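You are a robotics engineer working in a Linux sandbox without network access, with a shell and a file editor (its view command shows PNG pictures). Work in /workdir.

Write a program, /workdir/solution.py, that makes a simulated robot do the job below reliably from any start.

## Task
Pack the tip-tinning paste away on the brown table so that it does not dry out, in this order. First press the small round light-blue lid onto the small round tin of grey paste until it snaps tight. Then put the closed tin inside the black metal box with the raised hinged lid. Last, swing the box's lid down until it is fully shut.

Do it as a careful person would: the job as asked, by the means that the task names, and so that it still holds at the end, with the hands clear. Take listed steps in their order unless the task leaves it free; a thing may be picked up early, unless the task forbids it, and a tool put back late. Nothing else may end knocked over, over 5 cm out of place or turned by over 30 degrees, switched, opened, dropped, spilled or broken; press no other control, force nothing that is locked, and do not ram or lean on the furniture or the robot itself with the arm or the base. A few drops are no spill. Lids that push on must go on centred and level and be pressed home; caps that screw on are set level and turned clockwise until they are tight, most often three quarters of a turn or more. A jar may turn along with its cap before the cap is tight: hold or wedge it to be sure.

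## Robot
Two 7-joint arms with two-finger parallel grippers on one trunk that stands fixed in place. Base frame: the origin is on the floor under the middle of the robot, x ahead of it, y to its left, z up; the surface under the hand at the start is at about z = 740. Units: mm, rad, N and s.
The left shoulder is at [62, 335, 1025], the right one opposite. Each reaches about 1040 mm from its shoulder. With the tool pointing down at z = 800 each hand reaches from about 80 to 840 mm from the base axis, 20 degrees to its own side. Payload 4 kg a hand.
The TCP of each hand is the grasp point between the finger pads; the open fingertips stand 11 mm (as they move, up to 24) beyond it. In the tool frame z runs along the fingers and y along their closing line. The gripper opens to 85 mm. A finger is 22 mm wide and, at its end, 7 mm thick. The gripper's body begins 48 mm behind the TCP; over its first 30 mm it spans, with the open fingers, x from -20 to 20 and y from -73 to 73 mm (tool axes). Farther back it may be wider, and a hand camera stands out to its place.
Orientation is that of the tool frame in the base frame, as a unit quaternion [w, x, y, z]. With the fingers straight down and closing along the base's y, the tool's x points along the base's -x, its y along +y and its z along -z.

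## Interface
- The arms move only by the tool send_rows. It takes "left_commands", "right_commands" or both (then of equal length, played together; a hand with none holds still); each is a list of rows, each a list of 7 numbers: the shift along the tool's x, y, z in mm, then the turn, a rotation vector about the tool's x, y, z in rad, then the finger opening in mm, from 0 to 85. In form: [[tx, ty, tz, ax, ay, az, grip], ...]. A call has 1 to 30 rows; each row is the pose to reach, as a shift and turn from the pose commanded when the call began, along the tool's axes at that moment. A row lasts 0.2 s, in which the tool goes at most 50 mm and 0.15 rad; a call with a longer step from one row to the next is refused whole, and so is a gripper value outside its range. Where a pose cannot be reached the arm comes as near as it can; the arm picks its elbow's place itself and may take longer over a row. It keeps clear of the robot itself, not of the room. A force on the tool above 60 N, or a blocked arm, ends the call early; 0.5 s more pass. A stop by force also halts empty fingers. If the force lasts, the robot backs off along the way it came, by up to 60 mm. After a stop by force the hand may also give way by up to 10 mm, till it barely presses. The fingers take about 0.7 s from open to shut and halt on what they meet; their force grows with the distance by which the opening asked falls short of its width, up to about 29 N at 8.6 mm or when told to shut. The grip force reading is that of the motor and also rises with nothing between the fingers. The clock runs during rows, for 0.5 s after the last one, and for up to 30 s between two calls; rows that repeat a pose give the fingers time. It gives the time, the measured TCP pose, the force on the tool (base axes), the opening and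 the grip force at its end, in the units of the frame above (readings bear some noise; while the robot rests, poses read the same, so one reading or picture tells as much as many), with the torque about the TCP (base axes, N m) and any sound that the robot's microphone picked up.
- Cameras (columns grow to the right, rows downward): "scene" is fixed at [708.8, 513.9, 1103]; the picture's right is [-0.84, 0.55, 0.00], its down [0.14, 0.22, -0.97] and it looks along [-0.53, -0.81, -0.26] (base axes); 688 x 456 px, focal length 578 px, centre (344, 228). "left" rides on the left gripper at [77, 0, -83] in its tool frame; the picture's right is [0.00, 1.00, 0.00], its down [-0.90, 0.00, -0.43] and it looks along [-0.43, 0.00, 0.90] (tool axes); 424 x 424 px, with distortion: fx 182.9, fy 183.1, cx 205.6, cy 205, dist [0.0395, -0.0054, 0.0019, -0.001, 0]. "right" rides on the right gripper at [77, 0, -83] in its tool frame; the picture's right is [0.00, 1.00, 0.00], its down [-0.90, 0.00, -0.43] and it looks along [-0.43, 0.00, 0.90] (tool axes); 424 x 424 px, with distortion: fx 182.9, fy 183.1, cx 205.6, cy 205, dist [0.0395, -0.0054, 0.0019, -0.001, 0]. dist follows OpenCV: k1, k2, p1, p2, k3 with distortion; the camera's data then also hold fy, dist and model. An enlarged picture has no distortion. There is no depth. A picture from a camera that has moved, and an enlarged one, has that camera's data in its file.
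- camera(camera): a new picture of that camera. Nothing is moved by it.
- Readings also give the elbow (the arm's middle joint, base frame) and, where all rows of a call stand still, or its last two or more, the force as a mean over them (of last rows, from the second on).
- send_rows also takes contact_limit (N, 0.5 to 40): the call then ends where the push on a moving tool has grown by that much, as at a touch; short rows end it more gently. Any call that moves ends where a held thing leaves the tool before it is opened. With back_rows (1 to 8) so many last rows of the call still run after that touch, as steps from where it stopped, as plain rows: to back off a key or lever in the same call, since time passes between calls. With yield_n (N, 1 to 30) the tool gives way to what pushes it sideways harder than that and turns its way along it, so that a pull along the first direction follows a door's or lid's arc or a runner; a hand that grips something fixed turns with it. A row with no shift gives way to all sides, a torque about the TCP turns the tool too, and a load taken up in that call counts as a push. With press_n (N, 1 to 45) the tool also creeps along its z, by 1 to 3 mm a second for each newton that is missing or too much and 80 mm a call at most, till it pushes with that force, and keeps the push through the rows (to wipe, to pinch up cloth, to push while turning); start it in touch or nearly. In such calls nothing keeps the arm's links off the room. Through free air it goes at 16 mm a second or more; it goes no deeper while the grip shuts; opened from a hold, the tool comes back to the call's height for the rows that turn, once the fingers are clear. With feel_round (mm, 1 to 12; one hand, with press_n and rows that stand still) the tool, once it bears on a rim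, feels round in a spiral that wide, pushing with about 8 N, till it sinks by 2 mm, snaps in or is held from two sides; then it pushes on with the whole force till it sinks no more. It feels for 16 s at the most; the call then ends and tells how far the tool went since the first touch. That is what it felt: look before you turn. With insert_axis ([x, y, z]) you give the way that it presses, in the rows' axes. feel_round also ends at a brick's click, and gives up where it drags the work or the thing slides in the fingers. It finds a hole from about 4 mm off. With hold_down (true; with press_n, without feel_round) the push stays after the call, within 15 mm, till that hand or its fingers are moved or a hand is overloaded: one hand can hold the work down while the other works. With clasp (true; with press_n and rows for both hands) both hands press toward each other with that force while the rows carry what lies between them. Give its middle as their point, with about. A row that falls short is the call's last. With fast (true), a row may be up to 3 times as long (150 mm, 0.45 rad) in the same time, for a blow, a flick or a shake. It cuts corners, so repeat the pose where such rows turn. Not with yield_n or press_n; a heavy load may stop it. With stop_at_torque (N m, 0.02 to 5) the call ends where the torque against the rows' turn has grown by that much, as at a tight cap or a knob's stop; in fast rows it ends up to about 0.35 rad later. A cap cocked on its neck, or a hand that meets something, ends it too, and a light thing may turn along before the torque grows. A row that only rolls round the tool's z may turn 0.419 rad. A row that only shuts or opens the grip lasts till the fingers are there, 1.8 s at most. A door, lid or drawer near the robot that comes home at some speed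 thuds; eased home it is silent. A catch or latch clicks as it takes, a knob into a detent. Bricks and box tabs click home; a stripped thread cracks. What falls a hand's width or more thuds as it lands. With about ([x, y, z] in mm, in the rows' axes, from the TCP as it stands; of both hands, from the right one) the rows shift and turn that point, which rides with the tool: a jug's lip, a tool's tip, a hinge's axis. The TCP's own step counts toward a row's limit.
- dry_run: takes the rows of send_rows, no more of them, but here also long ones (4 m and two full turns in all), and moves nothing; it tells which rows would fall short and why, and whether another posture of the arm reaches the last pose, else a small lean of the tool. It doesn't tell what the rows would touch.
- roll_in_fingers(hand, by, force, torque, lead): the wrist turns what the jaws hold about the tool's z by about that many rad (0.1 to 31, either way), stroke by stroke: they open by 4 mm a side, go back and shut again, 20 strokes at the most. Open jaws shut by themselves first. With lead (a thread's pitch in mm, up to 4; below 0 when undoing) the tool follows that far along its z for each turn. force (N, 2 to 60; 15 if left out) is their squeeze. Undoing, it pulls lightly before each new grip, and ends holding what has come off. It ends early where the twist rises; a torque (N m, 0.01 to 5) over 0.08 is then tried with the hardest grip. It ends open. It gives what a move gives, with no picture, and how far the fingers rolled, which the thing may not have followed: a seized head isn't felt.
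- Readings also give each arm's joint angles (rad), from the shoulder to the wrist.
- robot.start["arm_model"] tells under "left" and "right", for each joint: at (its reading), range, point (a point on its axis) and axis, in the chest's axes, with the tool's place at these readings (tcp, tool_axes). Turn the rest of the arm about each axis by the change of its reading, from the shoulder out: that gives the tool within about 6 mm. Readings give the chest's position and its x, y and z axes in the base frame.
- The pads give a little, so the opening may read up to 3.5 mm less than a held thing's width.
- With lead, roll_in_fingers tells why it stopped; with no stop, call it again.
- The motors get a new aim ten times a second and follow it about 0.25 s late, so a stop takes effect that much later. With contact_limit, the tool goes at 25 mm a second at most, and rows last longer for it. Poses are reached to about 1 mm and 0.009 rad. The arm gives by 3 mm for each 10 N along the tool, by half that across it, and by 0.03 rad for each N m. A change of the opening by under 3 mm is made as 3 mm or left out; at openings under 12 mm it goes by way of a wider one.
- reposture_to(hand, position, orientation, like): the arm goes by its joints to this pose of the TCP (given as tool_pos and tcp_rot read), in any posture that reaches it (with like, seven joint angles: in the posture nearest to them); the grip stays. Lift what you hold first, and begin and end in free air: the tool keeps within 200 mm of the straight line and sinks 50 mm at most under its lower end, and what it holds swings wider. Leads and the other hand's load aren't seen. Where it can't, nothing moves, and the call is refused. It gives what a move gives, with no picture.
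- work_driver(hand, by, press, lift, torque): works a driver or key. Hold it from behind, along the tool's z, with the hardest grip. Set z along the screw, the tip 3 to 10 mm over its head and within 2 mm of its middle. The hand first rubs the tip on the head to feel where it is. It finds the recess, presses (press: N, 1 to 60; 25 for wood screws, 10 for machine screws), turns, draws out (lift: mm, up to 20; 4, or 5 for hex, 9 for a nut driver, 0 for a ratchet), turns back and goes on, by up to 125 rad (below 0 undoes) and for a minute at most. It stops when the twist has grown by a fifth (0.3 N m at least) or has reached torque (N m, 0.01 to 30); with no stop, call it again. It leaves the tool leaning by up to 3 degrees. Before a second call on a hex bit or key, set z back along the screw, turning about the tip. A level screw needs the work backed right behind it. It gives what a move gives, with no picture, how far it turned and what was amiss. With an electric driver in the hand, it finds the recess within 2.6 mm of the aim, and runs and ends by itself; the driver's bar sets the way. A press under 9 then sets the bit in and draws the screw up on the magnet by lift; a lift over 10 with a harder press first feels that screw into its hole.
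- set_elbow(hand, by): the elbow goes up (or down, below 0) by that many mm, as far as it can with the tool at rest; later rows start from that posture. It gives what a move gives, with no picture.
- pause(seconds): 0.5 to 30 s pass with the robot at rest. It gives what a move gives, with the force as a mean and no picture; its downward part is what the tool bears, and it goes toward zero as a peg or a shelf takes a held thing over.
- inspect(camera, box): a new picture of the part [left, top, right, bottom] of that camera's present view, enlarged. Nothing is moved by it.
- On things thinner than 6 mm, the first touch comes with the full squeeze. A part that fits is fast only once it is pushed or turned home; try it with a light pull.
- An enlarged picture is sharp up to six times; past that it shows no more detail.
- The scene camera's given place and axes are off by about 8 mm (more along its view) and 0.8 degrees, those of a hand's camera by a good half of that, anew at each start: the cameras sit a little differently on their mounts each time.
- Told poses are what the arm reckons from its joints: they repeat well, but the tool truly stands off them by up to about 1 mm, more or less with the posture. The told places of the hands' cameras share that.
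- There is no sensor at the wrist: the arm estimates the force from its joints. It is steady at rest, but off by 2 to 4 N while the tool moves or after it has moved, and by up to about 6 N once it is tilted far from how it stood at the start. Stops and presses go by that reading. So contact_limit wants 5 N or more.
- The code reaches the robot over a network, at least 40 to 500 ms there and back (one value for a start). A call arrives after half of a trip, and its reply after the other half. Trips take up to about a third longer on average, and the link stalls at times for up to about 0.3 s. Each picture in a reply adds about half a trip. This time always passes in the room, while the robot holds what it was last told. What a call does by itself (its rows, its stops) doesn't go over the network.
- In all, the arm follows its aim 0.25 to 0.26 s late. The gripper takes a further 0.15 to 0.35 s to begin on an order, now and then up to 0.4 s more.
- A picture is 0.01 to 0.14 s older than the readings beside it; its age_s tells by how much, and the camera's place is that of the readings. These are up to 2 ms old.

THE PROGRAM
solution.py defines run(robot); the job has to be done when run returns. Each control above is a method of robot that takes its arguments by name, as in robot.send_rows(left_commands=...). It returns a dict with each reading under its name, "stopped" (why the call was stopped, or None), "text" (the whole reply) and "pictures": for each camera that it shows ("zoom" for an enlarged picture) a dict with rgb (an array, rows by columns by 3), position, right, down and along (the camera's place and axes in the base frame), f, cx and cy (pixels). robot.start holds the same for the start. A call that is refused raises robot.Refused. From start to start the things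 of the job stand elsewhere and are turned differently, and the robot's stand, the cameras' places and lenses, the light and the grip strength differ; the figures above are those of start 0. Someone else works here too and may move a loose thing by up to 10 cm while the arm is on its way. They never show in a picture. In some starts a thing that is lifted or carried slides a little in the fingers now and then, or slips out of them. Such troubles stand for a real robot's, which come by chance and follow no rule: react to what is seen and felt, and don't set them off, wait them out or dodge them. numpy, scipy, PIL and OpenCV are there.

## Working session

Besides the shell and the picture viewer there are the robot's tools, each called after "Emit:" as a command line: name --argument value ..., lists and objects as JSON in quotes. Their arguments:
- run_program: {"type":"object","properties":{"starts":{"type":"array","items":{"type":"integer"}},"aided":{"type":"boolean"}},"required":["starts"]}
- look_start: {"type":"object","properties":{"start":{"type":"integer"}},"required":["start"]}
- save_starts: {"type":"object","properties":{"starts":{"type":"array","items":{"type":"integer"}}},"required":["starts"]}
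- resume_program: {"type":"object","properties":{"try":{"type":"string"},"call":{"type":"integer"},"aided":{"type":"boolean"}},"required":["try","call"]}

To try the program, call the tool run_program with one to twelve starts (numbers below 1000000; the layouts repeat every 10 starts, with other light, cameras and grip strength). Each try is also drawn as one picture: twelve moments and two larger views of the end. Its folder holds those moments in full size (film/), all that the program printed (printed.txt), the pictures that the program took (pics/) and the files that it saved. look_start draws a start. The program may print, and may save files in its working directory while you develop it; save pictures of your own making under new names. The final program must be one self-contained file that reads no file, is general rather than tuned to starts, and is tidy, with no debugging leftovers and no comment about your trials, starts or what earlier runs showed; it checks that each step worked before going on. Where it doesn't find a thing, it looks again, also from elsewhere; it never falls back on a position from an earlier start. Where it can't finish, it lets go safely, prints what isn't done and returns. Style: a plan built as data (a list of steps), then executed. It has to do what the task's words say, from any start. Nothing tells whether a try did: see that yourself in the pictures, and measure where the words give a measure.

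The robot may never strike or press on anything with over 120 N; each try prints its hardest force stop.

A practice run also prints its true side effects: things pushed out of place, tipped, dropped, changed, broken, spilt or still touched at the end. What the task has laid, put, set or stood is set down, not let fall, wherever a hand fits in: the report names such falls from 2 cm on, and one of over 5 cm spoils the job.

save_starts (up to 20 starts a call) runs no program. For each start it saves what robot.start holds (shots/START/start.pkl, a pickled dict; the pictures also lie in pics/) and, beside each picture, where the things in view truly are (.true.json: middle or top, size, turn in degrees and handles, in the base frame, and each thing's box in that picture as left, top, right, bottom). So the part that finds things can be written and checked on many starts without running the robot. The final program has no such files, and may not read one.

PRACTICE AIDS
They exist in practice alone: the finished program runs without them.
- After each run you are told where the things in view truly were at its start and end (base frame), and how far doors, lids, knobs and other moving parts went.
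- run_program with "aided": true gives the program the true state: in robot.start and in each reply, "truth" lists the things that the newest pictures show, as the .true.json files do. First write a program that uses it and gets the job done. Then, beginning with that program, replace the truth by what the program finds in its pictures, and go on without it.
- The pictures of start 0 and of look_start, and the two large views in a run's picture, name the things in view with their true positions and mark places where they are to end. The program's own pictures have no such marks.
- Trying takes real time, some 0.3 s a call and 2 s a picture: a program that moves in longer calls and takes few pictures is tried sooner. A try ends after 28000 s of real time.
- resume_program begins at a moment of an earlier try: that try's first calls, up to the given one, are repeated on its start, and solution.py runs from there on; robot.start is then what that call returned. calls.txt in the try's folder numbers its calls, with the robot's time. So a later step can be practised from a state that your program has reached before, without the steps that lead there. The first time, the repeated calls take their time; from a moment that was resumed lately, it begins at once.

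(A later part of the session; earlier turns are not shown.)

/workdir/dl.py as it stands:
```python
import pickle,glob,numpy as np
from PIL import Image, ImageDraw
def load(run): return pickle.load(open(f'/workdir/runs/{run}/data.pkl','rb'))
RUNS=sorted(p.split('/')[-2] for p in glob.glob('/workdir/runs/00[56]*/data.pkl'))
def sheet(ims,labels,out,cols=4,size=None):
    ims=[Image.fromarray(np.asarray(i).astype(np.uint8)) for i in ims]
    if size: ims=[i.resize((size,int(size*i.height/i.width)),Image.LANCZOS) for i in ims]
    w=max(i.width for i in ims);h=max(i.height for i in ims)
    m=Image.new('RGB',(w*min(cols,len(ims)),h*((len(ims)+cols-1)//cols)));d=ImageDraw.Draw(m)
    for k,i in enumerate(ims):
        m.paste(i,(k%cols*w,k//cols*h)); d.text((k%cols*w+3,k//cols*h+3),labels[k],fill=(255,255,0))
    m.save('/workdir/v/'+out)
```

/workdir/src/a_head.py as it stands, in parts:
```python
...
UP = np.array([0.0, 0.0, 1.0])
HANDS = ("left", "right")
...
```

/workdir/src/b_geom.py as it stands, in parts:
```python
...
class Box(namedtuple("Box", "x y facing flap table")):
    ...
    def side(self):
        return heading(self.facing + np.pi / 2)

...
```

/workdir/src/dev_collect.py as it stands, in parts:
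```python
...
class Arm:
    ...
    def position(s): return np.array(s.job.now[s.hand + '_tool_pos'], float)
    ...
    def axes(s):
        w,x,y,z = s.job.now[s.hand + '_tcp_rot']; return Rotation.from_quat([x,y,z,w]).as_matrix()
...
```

View /workdir/v/z5.png

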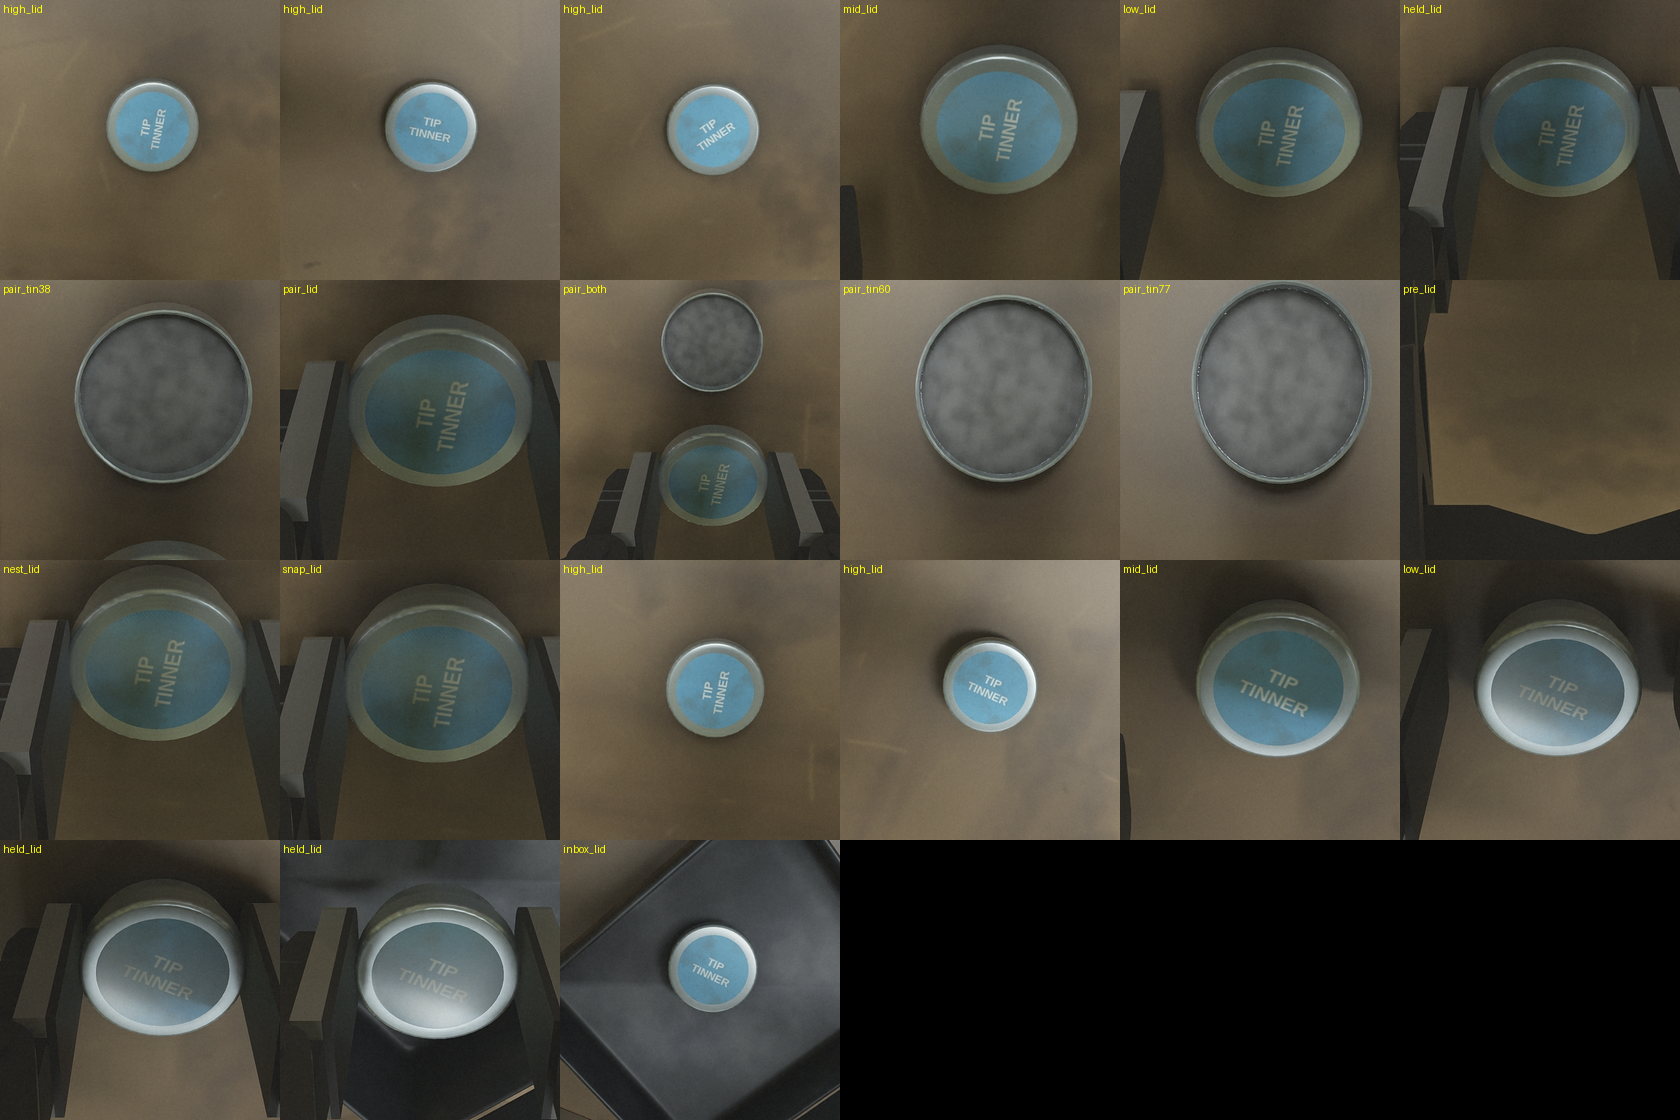

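```bash
cd /workdir; python3 -c "
from dl import *
A=[];L=[];B=[];M=[]
for r in RUNS:
    D=load(r)
    for d in D:
        if d['tag'] in('pair_lid',): A.append(d['pic']['rgb']);L.append(r[4:]+' '+d['tag'])
    for d in D:
        if d['tag'] in('pair_tin38',): A.append(d['pic']['rgb']);L.append(r[4:]+' '+d['tag'])
sheet(A,L,'pairs.png',8,220)
"
```

```text
(no output)
```

View /workdir/v/pairs.png

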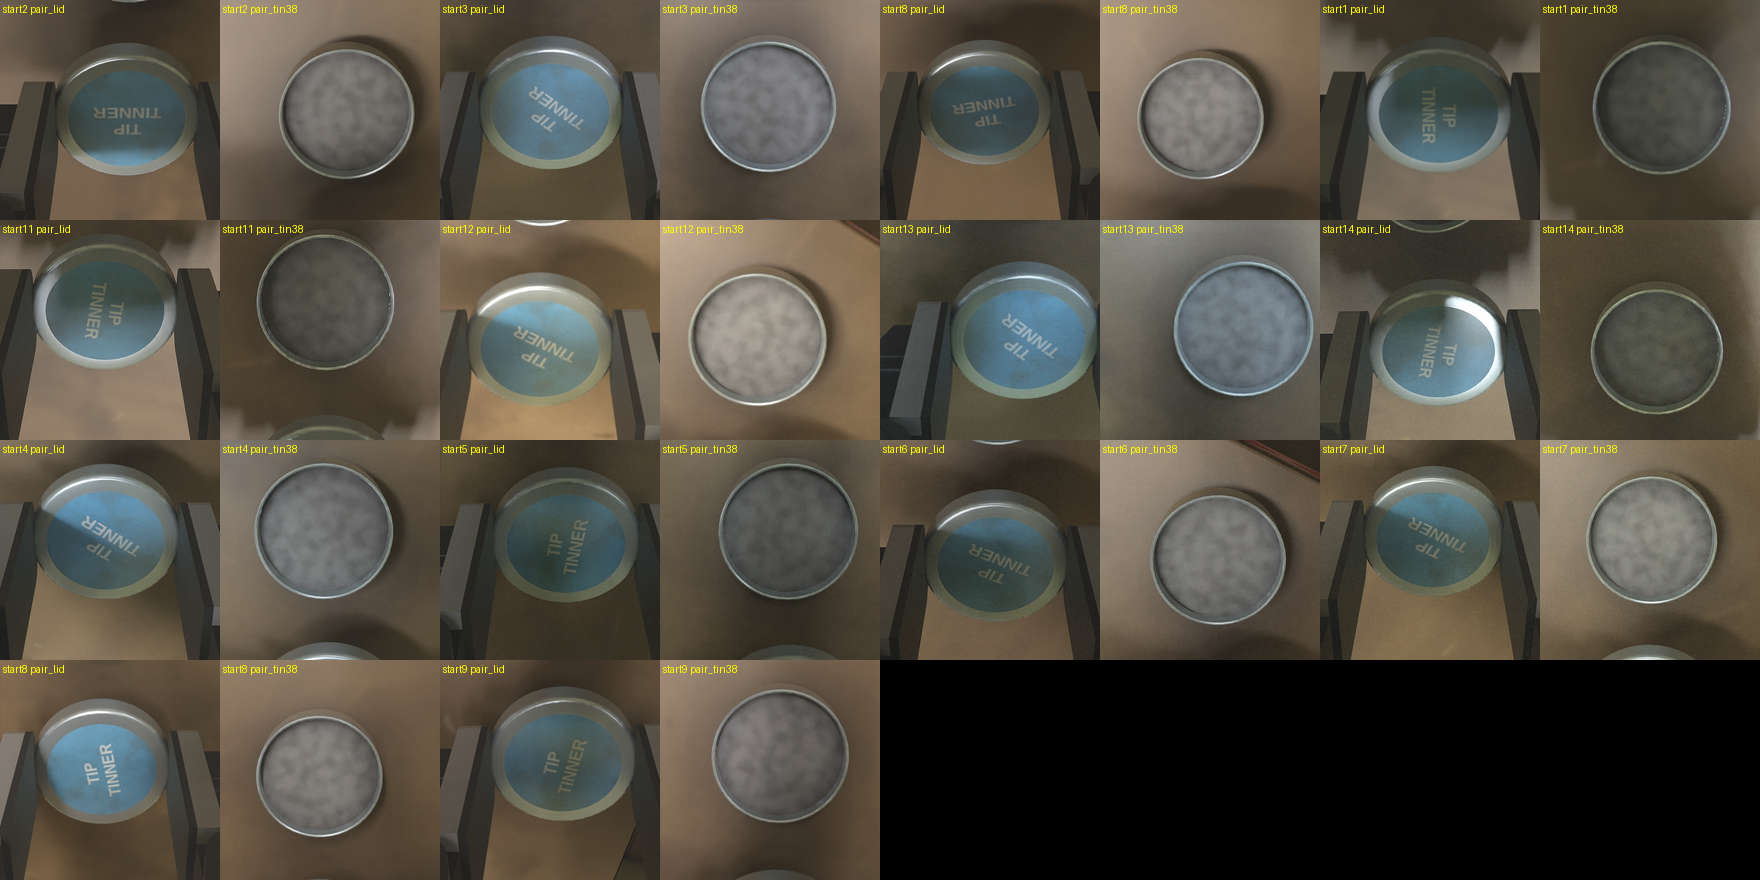

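```bash
cd /workdir; cat > src/c_view.py <<'E'


# ---------------------------------------------------------------- pictures

class View:
    """A picture with its camera. The mount error is a shift and a turn in the camera's own axes."""

    def __init__(self, picture, mount_error=np.zeros(6)):
        self.picture = picture
        self.colours = np.log(np.asarray(picture["rgb"], np.float32) + 8)
        self.told_position = np.array(picture["position"], float)
        self.told_axes = np.array([picture["right"], picture["down"], picture["along"]], float)
        self.position = self.told_position + mount_error[:3] @ self.told_axes
        self.axes = Rotation.from_rotvec(mount_error[3:]).as_matrix().T @ self.told_axes
        self.size = np.array(self.colours.shape[1::-1])

    def project(self, points):
        """Pixels of points; those that the lens doesn't reach land far outside the picture."""
        picture = self.picture
        local = (points - self.position) @ self.axes.T
        depth = np.maximum(local[..., 2], 1e-3)
        x, y = np.clip(local[..., 0] / depth, -1.8, 1.8), np.clip(local[..., 1] / depth, -1.8, 1.8)
        k1, k2, p1, p2, k3 = picture.get("dist", np.zeros(5))
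        r2 = x * x + y * y
        radial = 1 + r2 * (k1 + r2 * (k2 + r2 * k3))
        u = x * radial + 2 * p1 * x * y + p2 * (r2 + 2 * x * x)
        v = y * radial + p1 * (r2 + 2 * y * y) + 2 * p2 * x * y
        return np.stack([picture["cx"] + picture["f"] * u, picture["cy"] + picture.get("fy", picture["f"]) * v], -1)

    def shows(self, pixels, border=0):
        return ((pixels >= border) & (pixels <= self.size - 1 - border)).all(axis=-1)

    def sample(self, image, points):
        """The image's values at a two-dimensional array of points."""
        pixels = self.project(points).astype(np.float32)
        return cv2.remap(image, pixels, None, cv2.INTER_LINEAR, borderMode=cv2.BORDER_REPLICATE)

    def on_plane(self, points, origin, normal=UP):
        """Where the camera's rays through these points meet a plane."""
        rays = points - self.position
        return self.position + rays * ((origin - self.position) @ normal / (rays @ normal))[..., None]

    def pixel_size(self, point):
        return (point - self.position) @ self.axes[2] / self.picture["f"]


def level_grid(middle, half, step):
    offsets = np.arange(-round(half / step), round(half / step) + 1) * step
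    x, y = np.meshgrid(offsets, offsets)
    return middle + np.stack([x, y, np.zeros_like(x)], axis=-1)


def blur(image, sigma):
    return cv2.GaussianBlur(image, (0, 0), sigma)
E
cat > ringdev.py <<'E'
exec(open('/workdir/src/a_head.py').read()); exec(open('/workdir/src/b_geom.py').read()); exec(open('/workdir/src/c_view.py').read())
from dl import *
if __name__=='__main__':
    A=[];L=[]
    for r in RUNS[4:12]:
        D=load(r)
        for tag,name in (('high_lid','tip tinner lid'),('high_tin','tip tinner tin'),('pair_tin38','tip tinner tin'),('pair_lid','tip tinner lid')):
            for d in D:
                if d['tag']==tag:
                    t=d['truth'][name]; c=np.array(t['centre'],float); c[2]+=3 if 'lid' in name else 4.5
                    v=View(d['pic']); g=level_grid(c,28,0.25)
                    im=np.exp(v.sample(v.colours,g))-8
                    A.append(np.clip(im*1.5,0,255)); L.append(r[4:]+' '+tag); break
    sheet(A,L,'rect.png',7)
E
python3 ringdev.py; python3 - <<'E'
import json
for t in json.load(open('/workdir/shots/0/pics/000_left.true.json')) if True else []:
    if isinstance(t,dict) and 'tin' in t.get('name',''): print(t)
E
```

```text
(no output)
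```

View /workdir/v/rect.png

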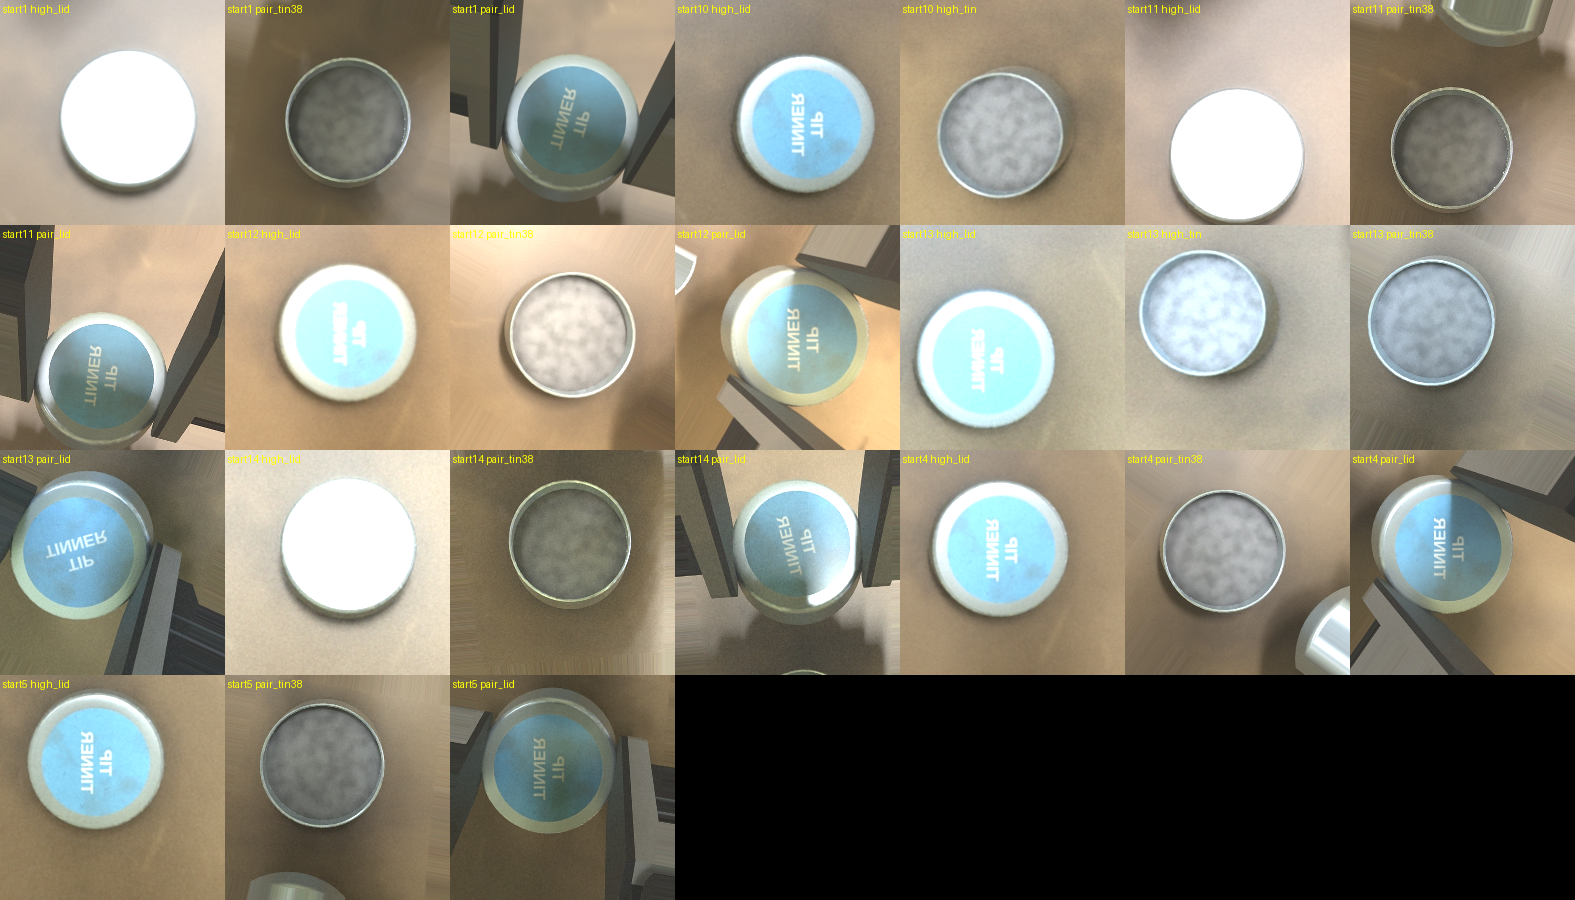

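```bash
cd /workdir; python3 -c "
from dl import *
A=[];L=[]
for r in ('006_start1','006_start11','006_start14'):
    D=load(r)
    for d in D:
        if d['tag'] in('high_lid','mid_lid','low_lid','inbox_lid'): A.append(d['pic']['rgb']);L.append(r[4:]+' '+d['tag'])
sheet(A,L,'glare.png',10,190)
"
```

```text
(no output)
```

View /workdir/v/glare.png

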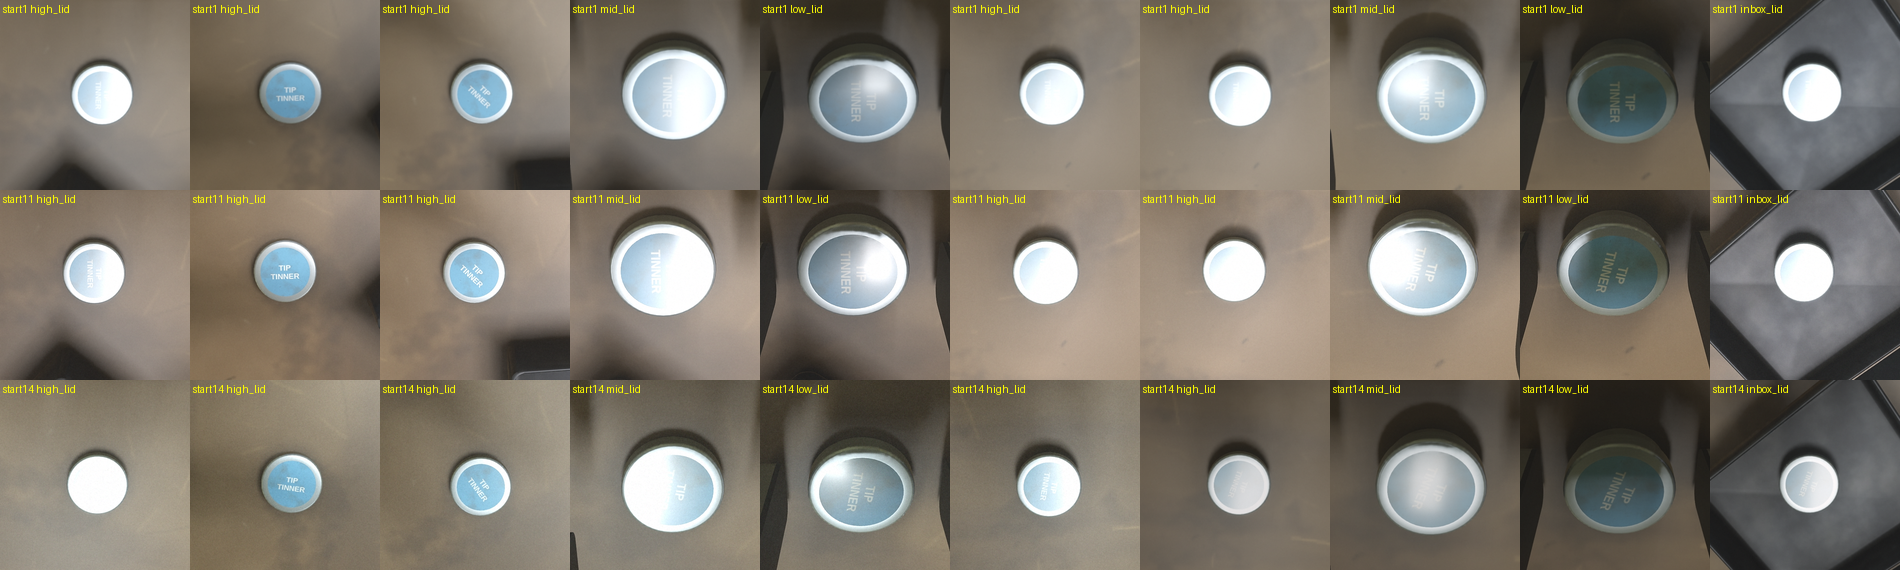

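```bash
cd /workdir; cat > src/d_ring.py <<'E'


# ---------------------------------------------------------------- round things

# A ring on top of a thing: its radius, the mix of log colours that shows it best, the distance at
# which it is compared with both sides, how it stands out, and by how much at the least.
Ring = namedtuple("Ring", "radius mix gap contrast faint")
LABEL_EDGE = Ring(13.6, (1.0, 0.0, -0.5), 0.5, lambda inner, on, outer: outer - inner, 0.05)
GLARE_EDGE = Ring(16.8, (0.0, 0.0, 1.0), 0.7, lambda inner, on, outer: inner - outer, 0.25)
TIN_RIM = Ring(15.0, (0.0, 0.3, 0.7), 0.9, lambda inner, on, outer: on - np.maximum(inner, outer), 0.04)

# The middle of a thing's top, its upward normal, the ring that was fitted and the share of it that was seen.
Sighting = namedtuple("Sighting", "top normal ring seen view")


def ring_image(view, ring, near):
    return blur(view.colours @ np.float32(ring.mix), max(0.5, 0.18 / view.pixel_size(near)))


def search_ring(view, image, ring, guess, reach, rise):
    """The middle of the best ring within reach of the guess, and up to rise above or below it."""
    step, count = 0.25, 2 * int(reach / 0.5)
    spread = min(rise / (view.position[2] - guess[2]) + 0.01, 0.14)
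    patch = view.sample(image, level_grid(guess, reach + ring.radius * (1 + spread) + 2, step))
    middle, gap = len(patch) // 2, max(ring.gap, 1.5 * view.pixel_size(guess))

    def shifted(radius, angle):
        i, j = middle + round(radius * np.sin(angle) / step), middle + round(radius * np.cos(angle) / step)
        return patch[i - count:i + count + 1:2, j - count:j + count + 1:2]

    radii = ring.radius * (1 + np.linspace(-spread, spread, 3 + int(2 * spread * ring.radius / 0.35)))
    votes = np.array([sum(np.tanh(ring.contrast(*(shifted(r + k * gap, a) for k in (-1, 0, 1))) / (3 * ring.faint))
                          for a in np.arange(40) * np.pi / 20) for r in radii])
    k, i, j = np.unravel_index(votes.argmax(), votes.shape)
    found = guess + np.array([2 * j - count, 2 * i - count, 0]) * step
    return view.position + (found - view.position) * ring.radius / radii[k]


def fit_ring(view, ring, guess, reach=14.0, rise=14.0, may_tilt=False):
    """Find a ring near the guess. Its known size tells how far away it is."""
    image = ring_image(view, ring, guess)
    gap = max(ring.gap, 1.5 * view.pixel_size(guess))
    state = np.append(search_ring(view, image, ring, guess, reach, rise), [0.0, 0.0])
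    angles = np.arange(360) * np.pi / 180
    flat = np.column_stack([np.cos(angles), np.sin(angles), np.zeros(360)])
    tight = max(0.12, 0.5 * view.pixel_size(guess))

    def frame(values):
        return Rotation.from_rotvec([values[3], values[4], 0]).as_matrix()

    def misses(values, points):
        on_plane = view.on_plane(points, values[:3], frame(values)[:, 2])
        return np.linalg.norm(on_plane - values[:3], axis=1) - ring.radius

    def residuals(values, points):
        loose = [(values[2] - guess[2]) / rise, *(values[3:] / (1.0 if may_tilt else 1e-3))]
        return np.append(misses(values, points) / tight, loose)

    for window in (1.6, 0.9, 0.6) if may_tilt else (1.0, 0.6):
        outward = flat @ frame(state).T
        radii = ring.radius + np.arange(-window, window + 0.01, 0.04)
        sides = [view.sample(image, state[:3] + outward[:, None] * (radii + k * gap)[:, None]) for k in (-1, 0, 1)]
        response = ring.contrast(*(side.reshape(72, 5, -1).mean(axis=1) for side in sides))
        peak = response.max(axis=1)
        crest = np.maximum(response - 0.7 * peak[:, None], 0) + 1e-9
        points = state[:3] + outward[2::5] * (crest @ radii / crest.sum(axis=1))[:, None]
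        points = points[(peak > ring.faint) & view.shows(view.project(points), 3)]
        state = least_squares(residuals, state, args=(points,), loss="cauchy", x_scale=[1, 1, 1, 0.05, 0.05]).x
    seen = np.sum(np.abs(misses(state, points)) < 2 * tight) / 72
    return Sighting(state[:3], frame(state)[:, 2], ring, seen, view)


def ring_colour(sighting, inner, outer):
    """The mean log colour between two radii."""
    grid = level_grid(np.zeros(3), outer, 0.5)
    radius = np.linalg.norm(grid, axis=-1)
    colours = sighting.view.sample(sighting.view.colours, sighting.top + grid)
    return np.median(colours[(radius >= inner) & (radius <= outer)], axis=0)
E
cat > ringdev.py <<'E'
for f in ('a_head','b_geom','c_view','d_ring'): exec(open(f'/workdir/src/{f}.py').read())
from dl import *
import time,sys
LIDT=('high_lid','mid_lid','low_lid','held_lid','pair_lid','nest_lid','snap_lid','inbox_lid'); TINT=('high_tin','pair_tin38','pair_tin60','pair_tin77')
if __name__=='__main__':
    out=[]
    for r in RUNS:
        for k,d in enumerate(load(r)):
            if d['tag'] not in LIDT+TINT: continue
            lid=d['tag'] in LIDT
            t=d['truth']['tip tinner lid' if lid else 'tip tinner tin']; c=np.array(t['centre'],float); c[2]+=3 if lid else 4.5
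            v=View(d['pic']); t0=time.time()
            S=[fit_ring(v,ring,c) for ring in (LABEL_EDGE,GLARE_EDGE,TIN_RIM)]
            s=S[0] if lid else S[2]
            a,b,o=ring_colour(s,0,12),ring_colour(s,14.2,16.2),ring_colour(s,21,25)
            loc=(s.top-v.position)@v.axes.T; e=(s.top-c)@v.axes.T
            out.append((r,k,d['tag'],lid,[x.seen for x in S],e,loc,a,b,o,[x.top for x in S],c,time.time()-t0))
    pickle.dump(out,open('/tmp/ring.pkl','wb'))
    for lid in (1,0):
        X=np.array([o[4] for o in out if o[3]==lid]); print(lid,len(X)); print(np.percentile(X,[0,2,5,10,25,50,75,90,95,100],axis=0).T.round(2))
    print(np.mean([o[-1] for o in out]))
    for o in out:
        if o[4][0 if o[3] else 2]<0.7 or (o[3] and o[4][2]>0.5): print(o[0],o[1],o[2],np.round(o[4],2),o[5].round(1),np.exp(o[7]).round()-8,np.exp(o[8]).round()-8)
E
python3 ringdev.py
```

```text
1 234
[[0.26 0.41 0.55 0.79 1.   1.   1.   1.   1.   1.  ]
 [0.43 0.47 0.53 0.64 0.74 0.94 1.   1.   1.   1.  ]
 [0.   0.   0.03 0.21 0.28 0.33 0.49 0.65 0.74 1.  ]]
0 48
[[0.72 0.77 0.84 0.87 0.92 0.99 1.   1.   1.   1.  ]
 [0.38 0.49 0.5  0.51 0.57 0.82 1.   1.   1.   1.  ]
 [0.75 0.8  0.86 0.9  0.99 1.   1.   1.   1.   1.  ]]
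0.062494817355000384
005_start2 19 high_lid [1.   1.   0.54] [ 5.  -0.2  4.2] [149. 191. 209.] [203. 205. 204.]
005_start2 27 low_lid [1.   0.93 0.64] [ 3.4 -1.1  7.8] [ 85. 107. 108.] [143. 143. 137.]
005_start2 28 held_lid [0.9  0.76 0.6 ] [ 2.8 -1.   8.8] [ 91. 112. 113.] [141. 143. 134.]
005_start2 30 held_lid [1.   0.72 0.75] [ 3.  -0.7  8.2] [102. 120. 119.] [150. 151. 141.]
005_start3 26 high_lid [0.49 1.   0.  ] [  0.5  -0.5 -33.5] [254. 254. 254.] [145. 141. 141.]
005_start3 29 low_lid [1.   0.85 0.58] [-0.1  1.6  3.5] [103. 131. 150.] [157. 168. 176.]
005_start3 30 held_lid [1.   0.86 0.65] [0.  1.6 3.6] [111. 138. 156.] [166. 177. 184.]
006_start1 2 high_lid [0.57 1.   0.  ] [ 3.8 -2.   4.4] [235. 248. 254.] [255. 255. 255.]
006_start1 9 low_lid [0.93 0.81 0.86] [ 3.2 -0.6  0.6] [147. 166. 177.] [171. 182. 188.]
006_start1 10 held_lid [0.94 0.79 0.82] [ 3.1 -0.6  0.6] [162. 178. 190.] [184. 196. 203.]
006_start1 14 pair_lid [1.  0.5 0.6] [ 2.8 -1.1  0.1] [64. 81. 82.] [119. 126. 122.]
006_start1 19 nest_lid [1.   0.86 0.61] [ 2.9 -0.4  0.2] [69. 86. 88.] [122. 130. 127.]
006_start1 20 snap_lid [1.   0.85 0.58] [ 2.4 -0.6  0.7] [74. 92. 93.] [126. 135. 134.]
006_start1 21 high_lid [0.54 1.   0.1 ] [ 3.5 -1.6  2.5] [246. 254. 255.] [254. 255. 255.]
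006_start1 26 high_lid [0.47 1.   0.03] [ 3.6 -1.9  3.7] [250. 254. 255.] [254. 255. 255.]
006_start1 27 mid_lid [0.92 0.89 0.83] [ 2.9 -0.7  0.8] [184. 203. 213.] [214. 227. 233.]
006_start1 31 held_lid [1.   0.78 0.51] [ 3.  -0.4  0.4] [55. 72. 69.] [108. 116. 113.]
006_start1 34 held_lid [1.   0.71 0.72] [ 3.5 -0.8  0.4] [109. 126. 134.] [145. 155. 159.]
006_start1 36 inbox_lid [0.4 1.  0. ] [ 4.  -2.6  4.6] [254. 255. 255.] [255. 255. 255.]
006_start11 2 high_lid [0.6  1.   0.22] [ -0.3 -11.    3.2] [228. 239. 249.] [254. 254. 255.]
006_start11 5 high_lid [1.   1.   0.53] [  0.5 -10.    1.7] [154. 204. 232.] [225. 231. 237.]
006_start11 6 mid_lid [0.56 1.   0.33] [-0.3 -8.5  1.2] [242. 252. 254.] [254. 254. 254.]
006_start11 9 low_lid [0.9  0.9  0.64] [ 0.1 -8.1 -0. ] [181. 192. 202.] [191. 198. 202.]
006_start11 10 held_lid [0.93 0.78 0.6 ] [-0.1 -8.3 -0.3] [188. 197. 205.] [193. 200. 206.]
006_start11 14 pair_lid [1.   0.85 0.62] [-0.2 -8.4  0.1] [80. 94. 93.] [138. 143. 140.]
006_start11 19 nest_lid [1.   0.85 0.64] [-0.4 -8.8 -0.5] [ 89. 103. 105.] [138. 143. 139.]
006_start11 20 snap_lid [1.   0.83 0.64] [ 0.3 -8.1  0.3] [ 91. 106. 108.] [140. 145. 142.]
006_start11 21 high_lid [0.38 1.   0.  ] [  0.  -10.7   3.4] [254. 254. 255.] [255. 255. 255.]
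006_start11 26 high_lid [0.26 1.   0.  ] [  0.5 -10.3  -0.6] [254. 255. 255.] [255. 255. 255.]
006_start11 27 mid_lid [0.76 0.93 0.57] [ 0.2 -9.   0.3] [205. 218. 227.] [230. 237. 241.]
006_start11 30 low_lid [1.   0.65 0.57] [ 0.  -8.2 -0.2] [71. 90. 87.] [129. 132. 122.]
006_start11 31 held_lid [1.   0.78 0.62] [-0.1 -8.2  0.1] [78. 97. 93.] [146. 149. 138.]
006_start11 34 held_lid [1.   0.64 0.74] [-0.4 -8.2  0.1] [139. 153. 161.] [154. 161. 163.]
006_start11 36 inbox_lid [0.28 1.   0.  ] [  0.6 -10.8   3.1] [254. 255. 255.] [255. 255. 255.]
006_start12 30 low_lid [1.   0.89 0.68] [5.2 1.5 5.9] [ 97. 128. 138.] [153. 170. 171.]
006_start12 31 held_lid [0.89 0.79 0.76] [4.7 1.1 5.9] [ 89. 116. 125.] [128. 141. 142.]
006_start12 34 held_lid [0.94 0.85 0.89] [4.6 1.6 7. ] [128. 146. 151.] [142. 157. 157.]
006_start14 3 high_lid [0.49 1.   0.  ] [  1.5   9.6 -49.4] [254. 254. 254.] [144. 140. 131.]
006_start14 7 mid_lid [0.57 0.99 0.31] [2.7 4.8 6.4] [227. 246. 252.] [252. 254. 254.]
006_start14 10 low_lid [0.92 0.85 0.78] [2.8 5.1 5.9] [149. 173. 184.] [187. 204. 204.]
006_start14 11 held_lid [0.9  0.88 0.82] [3.1 5.2 6. ] [149. 170. 180.] [188. 204. 205.]
006_start14 15 pair_lid [1.   0.65 0.61] [2.9 5.  5.8] [ 98. 127. 135.] [146. 158. 150.]
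006_start14 20 nest_lid [1.   0.71 0.71] [3.2 4.7 5.8] [104. 135. 143.] [153. 165. 159.]
006_start14 21 snap_lid [1.   0.71 0.74] [3.2 4.9 5.9] [ 97. 126. 134.] [143. 154. 147.]
006_start14 22 high_lid [0.64 1.   0.24] [1.6 3.4 9.1] [219. 241. 250.] [253. 254. 254.]
006_start14 27 high_lid [0.61 1.   0.43] [2.4 3.2 0.6] [204. 208. 209.] [214. 216. 218.]
006_start14 28 mid_lid [0.97 0.99 1.  ] [ 2.5  2.7 -0. ] [172. 180. 183.] [179. 186. 187.]
006_start14 31 low_lid [1.   0.69 0.61] [ 2.3  2.5 -0.8] [64. 80. 82.] [105. 109. 102.]
006_start14 32 held_lid [1.   0.82 0.65] [ 2.4  2.6 -0.7] [80. 97. 99.] [129. 135. 129.]
006_start14 37 inbox_lid [0.64 1.   0.42] [2.6 3.5 1.2] [212. 218. 221.] [237. 239. 241.]
006_start4 26 high_lid [0.51 1.   0.26] [-1.6 -0.8  2.4] [227. 235. 239.] [240. 245. 246.]
006_start4 27 mid_lid [0.99 1.   0.88] [-1.1 -0.5  1.6] [209. 218. 222.] [205. 215. 219.]
006_start4 30 low_lid [1.   0.72 0.58] [-1.5 -0.1  1.6] [ 82. 103. 109.] [127. 135. 129.]
006_start4 31 held_lid [1.   0.76 0.58] [-1.3 -0.   1.8] [ 83. 102. 106.] [130. 139. 134.]
006_start4 36 inbox_lid [0.62 1.   0.32] [-1.7 -0.8  3.5] [203. 214. 221.] [231. 236. 237.]
006_start5 27 mid_lid [1.   0.94 0.61] [ 4.4 -4.5 -0.7] [66. 91. 93.] [106. 114. 109.]
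006_start5 30 low_lid [0.94 0.9  0.78] [ 4.4 -4.1 -0.7] [ 92. 106. 108.] [142. 154. 152.]
006_start5 31 held_lid [0.96 0.9  0.72] [ 5.  -3.4 -0.3] [83. 95. 97.] [126. 136. 138.]
006_start5 34 held_lid [0.92 0.94 0.82] [ 4.3 -3.6 -0.2] [118. 130. 131.] [140. 152. 152.]
006_start6 26 high_lid [0.46 1.   0.11] [2.6 2.9 3.9] [245. 251. 254.] [254. 254. 255.]
006_start6 27 mid_lid [0.89 1.   0.67] [1.9 2.6 1.8] [211. 221. 226.] [227. 235. 239.]
006_start6 30 low_lid [1.   0.82 0.74] [1.5 2.6 1.8] [ 96. 115. 119.] [145. 152. 149.]
006_start6 31 held_lid [1.   0.82 0.74] [1.4 2.6 1.8] [ 90. 106. 109.] [139. 147. 144.]
006_start6 36 inbox_lid [0.42 1.   0.12] [2.7 3.1 3.5] [251. 254. 254.] [254. 254. 254.]
006_start7 31 held_lid [1.   0.86 0.64] [ 5.1  5.7 12.4] [ 91. 112. 114.] [120. 119. 108.]
006_start7 36 inbox_lid [1.   1.   0.51] [ 5.7  5.9 15.3] [138. 172. 184.] [209. 207. 202.]
006_start9 26 high_lid [0.36 1.   0.21] [ 1.5 -4.2  2.1] [234. 233. 236.] [239. 237. 237.]
006_start9 27 mid_lid [0.76 0.96 0.71] [ 1.8 -2.6  3.1] [174. 185. 194.] [209. 210. 213.]
006_start9 30 low_lid [1.   0.79 0.64] [ 2.1 -2.2  2.2] [ 80. 100. 104.] [136. 137. 129.]
006_start9 31 held_lid [1.   0.81 0.6 ] [ 2.3 -2.9  1.9] [72. 87. 88.] [129. 130. 123.]
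006_start9 36 inbox_lid [0.6  1.   0.18] [ 1.9 -5.   3.4] [218. 220. 225.] [238. 237. 238.]
```

```bash
cd /workdir; cat > cal.py <<'E'
from ringdev import *
out=pickle.load(open('/tmp/ring.pkl','rb'))
obs=[]
cache={}
for o in out:
    r,k,tag,lid,seen,e,loc,a,b,oo,tops,c,_=o
    if r not in cache: cache={r:load(r)}
    d=cache[r][k]; p=d['pic']; ax=np.array([p['right'],p['down'],p['along']]); pos=np.array(p['position'])
    if tag in('high_lid','mid_lid','low_lid') :
        c=c.copy(); c[2]=746 if c[2]<749 else 752.7
    elif not lid: c=c.copy(); c[2]=749.5
    for j in range(3):
        if (j==0 and lid and seen[0]>0.9) or (j==2 and not lid and seen[2]>0.85) or (j==1 and lid and np.exp(a).min()>230):
            obs.append(((r,d['hand']),j,tag,(tops[j]-pos)@ax.T,(c-pos)@ax.T))
keys=sorted({o[0] for o in obs}); 
ki=np.array([keys.index(o[0]) for o in obs]); J=np.array([o[1] for o in obs]); M=np.array([o[3] for o in obs]); T=np.array([o[4] for o in obs])
def raw(x):
    m=x[3:].reshape(-1,6)[ki]
    return Rotation.from_rotvec(m[:,3:]).apply(M*x[J][:,None])+m[:,:3]-T
def res(x):
    m=x[3:].reshape(-1,6)
    return np.r_[(raw(x)/0.6).ravel(),(m[:,:3]/5).ravel(),(m[:,3:]/0.01).ravel()]
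s=least_squares(res,np.r_[1,1,1,np.zeros(6*len(keys))],loss='soft_l1',x_scale='jac')
print('radii',s.x[:3]*[13.6,16.8,15])
m=s.x[3:].reshape(-1,6)
for k,v in zip(keys,m): print(k,v[:3].round(1),np.degrees(v[3:]).round(2))
print(m[:,:3].mean(0),m[:,:3].std(0),np.degrees(m[:,3:].std(0)))
R=raw(s.x)
for tag in LIDT+TINT:
  for j in range(3):
    I=[i for i,o in enumerate(obs) if o[2]==tag and o[1]==j]
    if I: print(tag,j,len(I),R[I].mean(0).round(2),R[I].std(0).round(2),abs(R[I]).max(0).round(1))
pickle.dump(dict(zip(keys,m)),open('/tmp/mounts.pkl','wb'))
E
python3 cal.py
```

```text
radii [13.4707565  16.56743073 15.13287187]
('005_start1', 'right') [-1.7  1.   1.4] [-0.07 -0.25 -0.08]
('005_start2', 'left') [-4.4 -1.1 -1. ] [-0.14 -0.13  0.08]
('005_start2', 'right') [-2.4  0.3 -6.7] [-0.4  -0.35 -0.09]
('005_start3', 'left') [ 0.  -0.4 -1.5] [-0.32 -0.24  0.05]
('005_start8', 'left') [  1.2   1.1 -10. ] [0.5  0.1  0.19]
('006_start1', 'right') [-2.5  0.4  1. ] [-0.22 -0.25 -0.14]
('006_start10', 'left') [ 0.2 -2.8  0.7] [ 0.56 -0.   -0.17]
('006_start11', 'right') [0.6 7.5 1.3] [-0.48 -0.2   0.11]
('006_start12', 'left') [ 1.4 -2.1  0.5] [-0.03  0.23  0.15]
('006_start12', 'right') [-4.1 -1.1 -4.6] [ 0.13 -0.46 -0.11]
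('006_start13', 'left') [-7.5 -0.3  2.7] [ 0.01 -0.21 -0.53]
('006_start14', 'left') [-2.2 -5.  -4.5] [-0.19 -0.21  0.47]
('006_start14', 'right') [-2.  -2.3  1.7] [ 0.11 -0.14 -0.03]
('006_start4', 'left') [1.1 3.2 0.7] [-0.31 -0.14  0.16]
('006_start4', 'right') [ 1.3  0.2 -0.4] [-0.09  0.04 -0.  ]
('006_start5', 'right') [-4.6  3.4  2.3] [-0.29 -0.05  0.03]
('006_start6', 'left') [-2.3 -2.6 -0.9] [-0.1  -0.02 -0.06]
('006_start6', 'right') [-1.  -2.2 -0.4] [ 0.2  -0.31 -0.11]
('006_start7', 'left') [-0.7  3.7 -4.6] [ 0.22 -0.01 -0.03]
('006_start7', 'right') [ -4.9  -5.3 -11.4] [ 0.29 -0.15  0.  ]
('006_start8', 'left') [  0.4   0.6 -10. ] [0.4  0.46 0.07]
('006_start9', 'right') [-3.   2.7 -0.4] [-0.28 -0.01  0.1 ]
[-1.68261258 -0.05198796 -2.0094628 ] [2.35929476 2.92594517 4.12523352] [0.28582589 0.19674519 0.18093376]
high_lid 0 63 [ 0.08  0.06 -0.07] [0.38 0.37 0.34] [1.3 1.2 1. ]
high_lid 1 11 [-0.35  0.04  0.14] [0.48 0.6  0.59] [1.5 1.7 1.5]
mid_lid 0 23 [-0.03 -0.02 -0.34] [0.36 0.33 0.26] [0.9 1.3 1.2]
mid_lid 1 3 [-0.08  0.06  0.99] [0.26 0.03 0.23] [0.3 0.1 1.3]
low_lid 0 30 [-0.15  0.03 -0.09] [0.37 0.48 0.26] [1.  1.7 0.6]
held_lid 0 42 [-0.19  0.14  0.29] [0.51 0.46 0.35] [1.9 1.6 1.3]
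pair_lid 0 14 [0.27 0.08 0.05] [0.42 0.34 0.23] [0.9 0.7 0.5]
nest_lid 0 14 [ 0.19  0.09 -0.04] [0.19 0.27 0.25] [0.4 0.6 0.6]
snap_lid 0 14 [ 0.09 -0.07  0.3 ] [0.35 0.3  0.26] [0.6 0.7 1. ]
inbox_lid 0 7 [-0.47  0.    0.94] [0.7  0.61 0.76] [2.  1.2 2.3]
inbox_lid 1 3 [ 0.24  0.11 -0.6 ] [0.13 0.11 0.33] [0.4 0.3 1.1]
high_tin 2 6 [ 0.05 -0.19 -0.03] [0.41 0.33 0.2 ] [0.7 0.7 0.3]
pair_tin38 2 14 [ 0.08 -0.24 -0.28] [0.17 0.22 0.29] [0.4 0.9 0.7]
pair_tin60 2 14 [-0.04 -0.23 -0.03] [0.18 0.27 0.23] [0.3 0.8 0.4]
pair_tin77 2 11 [ 0.04 -0.32  0.04] [0.14 0.29 0.23] [0.3 1.  0.4]
```

```bash
cd /workdir; sed -i 's/Ring(13.6,/Ring(13.5,/; s/Ring(16.8,/Ring(16.6,/; s/Ring(15.0,/Ring(15.1,/' src/d_ring.py
cat > src/e_spots.py <<'E'


def round_spots(view, table):
    """Places where a small round patch is bluer or paler than all around it, as (score, place), best first."""
    step = 2.0
    grid = level_grid(np.array([480.0, 0.0, table + 8]), 560, step)[:, 120:-120]
    colours = view.sample(view.colours, grid)
    visible = view.shows(view.project(grid), 1)
    image = colours @ np.float32([-1.0, 0.0, 1.3])
    offsets = level_grid(np.zeros(3), 30, step)
    radius = np.linalg.norm(offsets, axis=-1)
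    sector = np.round(np.arctan2(offsets[..., 1], offsets[..., 0]) / (np.pi / 4)) % 8

    def means(mask):
        return cv2.filter2D(image, -1, np.float32(mask / mask.sum()))

    inside = np.sort([means((radius < 13) & (sector // 2 == k)) for k in range(4)], axis=0)
    around = np.sort([means((radius > 21) & (radius < 29) & (sector == k)) for k in range(8)], axis=0)
    score = np.where(visible, inside[:2].mean(axis=0) - around[5:7].mean(axis=0), 0)
    peaks = (score == ndimage.maximum_filter(score, 15)) & (score > 0.04)
    return sorted(zip(score[peaks], grid[peaks]), key=lambda spot: -spot[0])
E
cat > dev.py <<'E'
import glob
for f in sorted(glob.glob('/workdir/src/[a-f]_*.py')): exec(compile(open(f).read(),f,'exec'))
from dl import *
import time,sys,json
def shot(s):
    st=pickle.load(open(f'/workdir/shots/{s}/start.pkl','rb')); T={}
    for c in ('scene','left','right'):
        j=json.load(open(f'/workdir/shots/{s}/pics/000_{c}.true.json'))
        for t in (j if isinstance(j,list) else [x for v in j.values() if isinstance(v,list) for x in v]):
            if isinstance(t,dict): T[t['name']]=t
    return st,T
E
cat > spotdev.py <<'E'
from dev import *
for s in range(20):
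    st,T=shot(s); line=f'{s:2d} '
    for h in HANDS:
        v=View(st['pictures'][h]); t0=time.time(); S=round_spots(v,740.); dt=time.time()-t0
        line+=f'| {h[0]} n={len(S):2d} top={S[0][0]:.2f} '
        for n in ('tip tinner lid','tip tinner tin'):
            if n not in T: line+='  ?  '; continue
            c=np.array(T[n]['centre'],float)
            k=[i for i,(sc,p) in enumerate(S) if np.linalg.norm((p-c)[:2])<18]
            vis=v.shows(v.project(c))
            line+=f'{n[-3:]}:'+(f'#{k[0]} {S[k[0]][0]:.2f} e{np.linalg.norm((S[k[0]][1]-c)[:2]):2.0f} ' if k else ('miss        ' if vis else 'out         '))
    print(line)
print(dt)
E
python3 spotdev.py
```

```text
 0 | l n=27 top=0.70 lid:#2 0.53 e 2 tin:#11 0.11 e 2 | r n=22 top=0.95 lid:#0 0.95 e 2 tin:#1 0.49 e 5 
 1 | l n=24 top=0.52 lid:#0 0.52 e 6 tin:#4 0.29 e 6 | r n=23 top=0.97 lid:#0 0.97 e 4 tin:#1 0.33 e 5 
 2 | l n=28 top=0.84 lid:#0 0.84 e 3 tin:#4 0.33 e 5 | r n=20 top=0.54 lid:#3 0.41 e13 tin:out         
 3 | l n=21 top=0.26 lid:#1 0.24 e 0 tin:#10 0.06 e 2 | r n=30 top=0.92 lid:#0 0.92 e11 tin:#2 0.41 e 9 
 4 | l n=26 top=0.80 lid:#0 0.80 e 7 tin:#3 0.28 e 5 | r n=24 top=0.56 lid:out         tin:#1 0.53 e 7 
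 5 | l n=41 top=0.82 lid:#0 0.82 e 2 tin:#5 0.25 e 3 | r n=19 top=0.72 lid:out         tin:#2 0.55 e10 
 6 | l n=37 top=0.79 lid:#0 0.79 e 3 tin:#16 0.09 e 5 | r n=17 top=0.51 lid:out         tin:out         
 7 | l n=34 top=0.84 lid:#0 0.84 e 4 tin:#3 0.16 e 3 | r n=13 top=0.56 lid:out         tin:#0 0.56 e10 
 8 | l n=17 top=0.59 lid:#0 0.59 e 4 tin:#5 0.12 e 6 | r n=25 top=0.98 lid:#0 0.98 e10 tin:#1 0.53 e12 
 9 | l n=64 top=0.73 lid:#0 0.73 e 4 tin:#10 0.16 e 4 | r n= 9 top=0.65 lid:out         tin:out         
10 | l n=20 top=0.50 lid:#2 0.29 e 4 tin:#3 0.18 e 4 | r n=16 top=0.54 lid:out         tin:out         
11 | l n=43 top=0.58 lid:#1 0.52 e 2 tin:#5 0.21 e 5 | r n=22 top=1.02 lid:#0 1.02 e14 tin:#3 0.23 e11 
12 | l n=29 top=0.92 lid:#0 0.92 e 4 tin:#2 0.42 e 3 | r n=23 top=0.60 lid:out         tin:out         
13 | l n=26 top=0.50 lid:#1 0.44 e 8 tin:#12 0.08 e 9 | r n=25 top=0.94 lid:#0 0.94 e 6 tin:#1 0.54 e 4 
14 | l n=12 top=0.68   ?  tin:out         | r n=17 top=0.58   ?  tin:#1 0.47 e 5 
15 | l n=45 top=0.70 lid:#0 0.70 e 3 tin:#5 0.21 e 3 | r n=18 top=0.54 lid:out         tin:#0 0.54 e 5 
16 | l n=48 top=0.69 lid:#1 0.60 e 7 tin:#20 0.09 e14 | r n=12 top=0.66 lid:out         tin:out         
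17 | l n=24 top=0.62 lid:#0 0.62 e 6 tin:#8 0.10 e 7 | r n=23 top=0.99 lid:#0 0.99 e13 tin:#2 0.50 e10 
18 | l n=17 top=0.66 lid:#0 0.66 e12 tin:#8 0.09 e12 | r n=26 top=0.94 lid:#0 0.94 e10 tin:#1 0.51 e15 
19 | l n=39 top=0.82 lid:#0 0.82 e 3 tin:#8 0.18 e 0 | r n=16 top=0.57 lid:out         tin:#1 0.51 e 6 
0.10942649841308594
```

```bash
cd /workdir; cat > spotview.py <<'E'
from dev import *
A=[];L=[]
for a in sys.argv[1:]:
    s,h=int(a[:-1]),{'l':'left','r':'right'}[a[-1]]
    st,T=shot(s); v=View(st['pictures'][h]); S=round_spots(v,740.)
    im=cv2.resize(np.array(st['pictures'][h]['rgb']),None,fx=1.5,fy=1.5,interpolation=cv2.INTER_CUBIC)
    for i,(sc,p) in enumerate(S[:20]):
        u=(v.project(p)*1.5).astype(int); cv2.putText(im,str(i),(u[0]+8,u[1]-6),0,0.4,(255,255,0),1); cv2.circle(im,tuple(map(int,u)),1,(255,0,0),-1)
    A.append(im);L.append(a)
sheet(A,L,'spots.png',3)
E
python3 spotview.py 3l 6l 13l 16l 0l 2r
```

```text
(no output)
```

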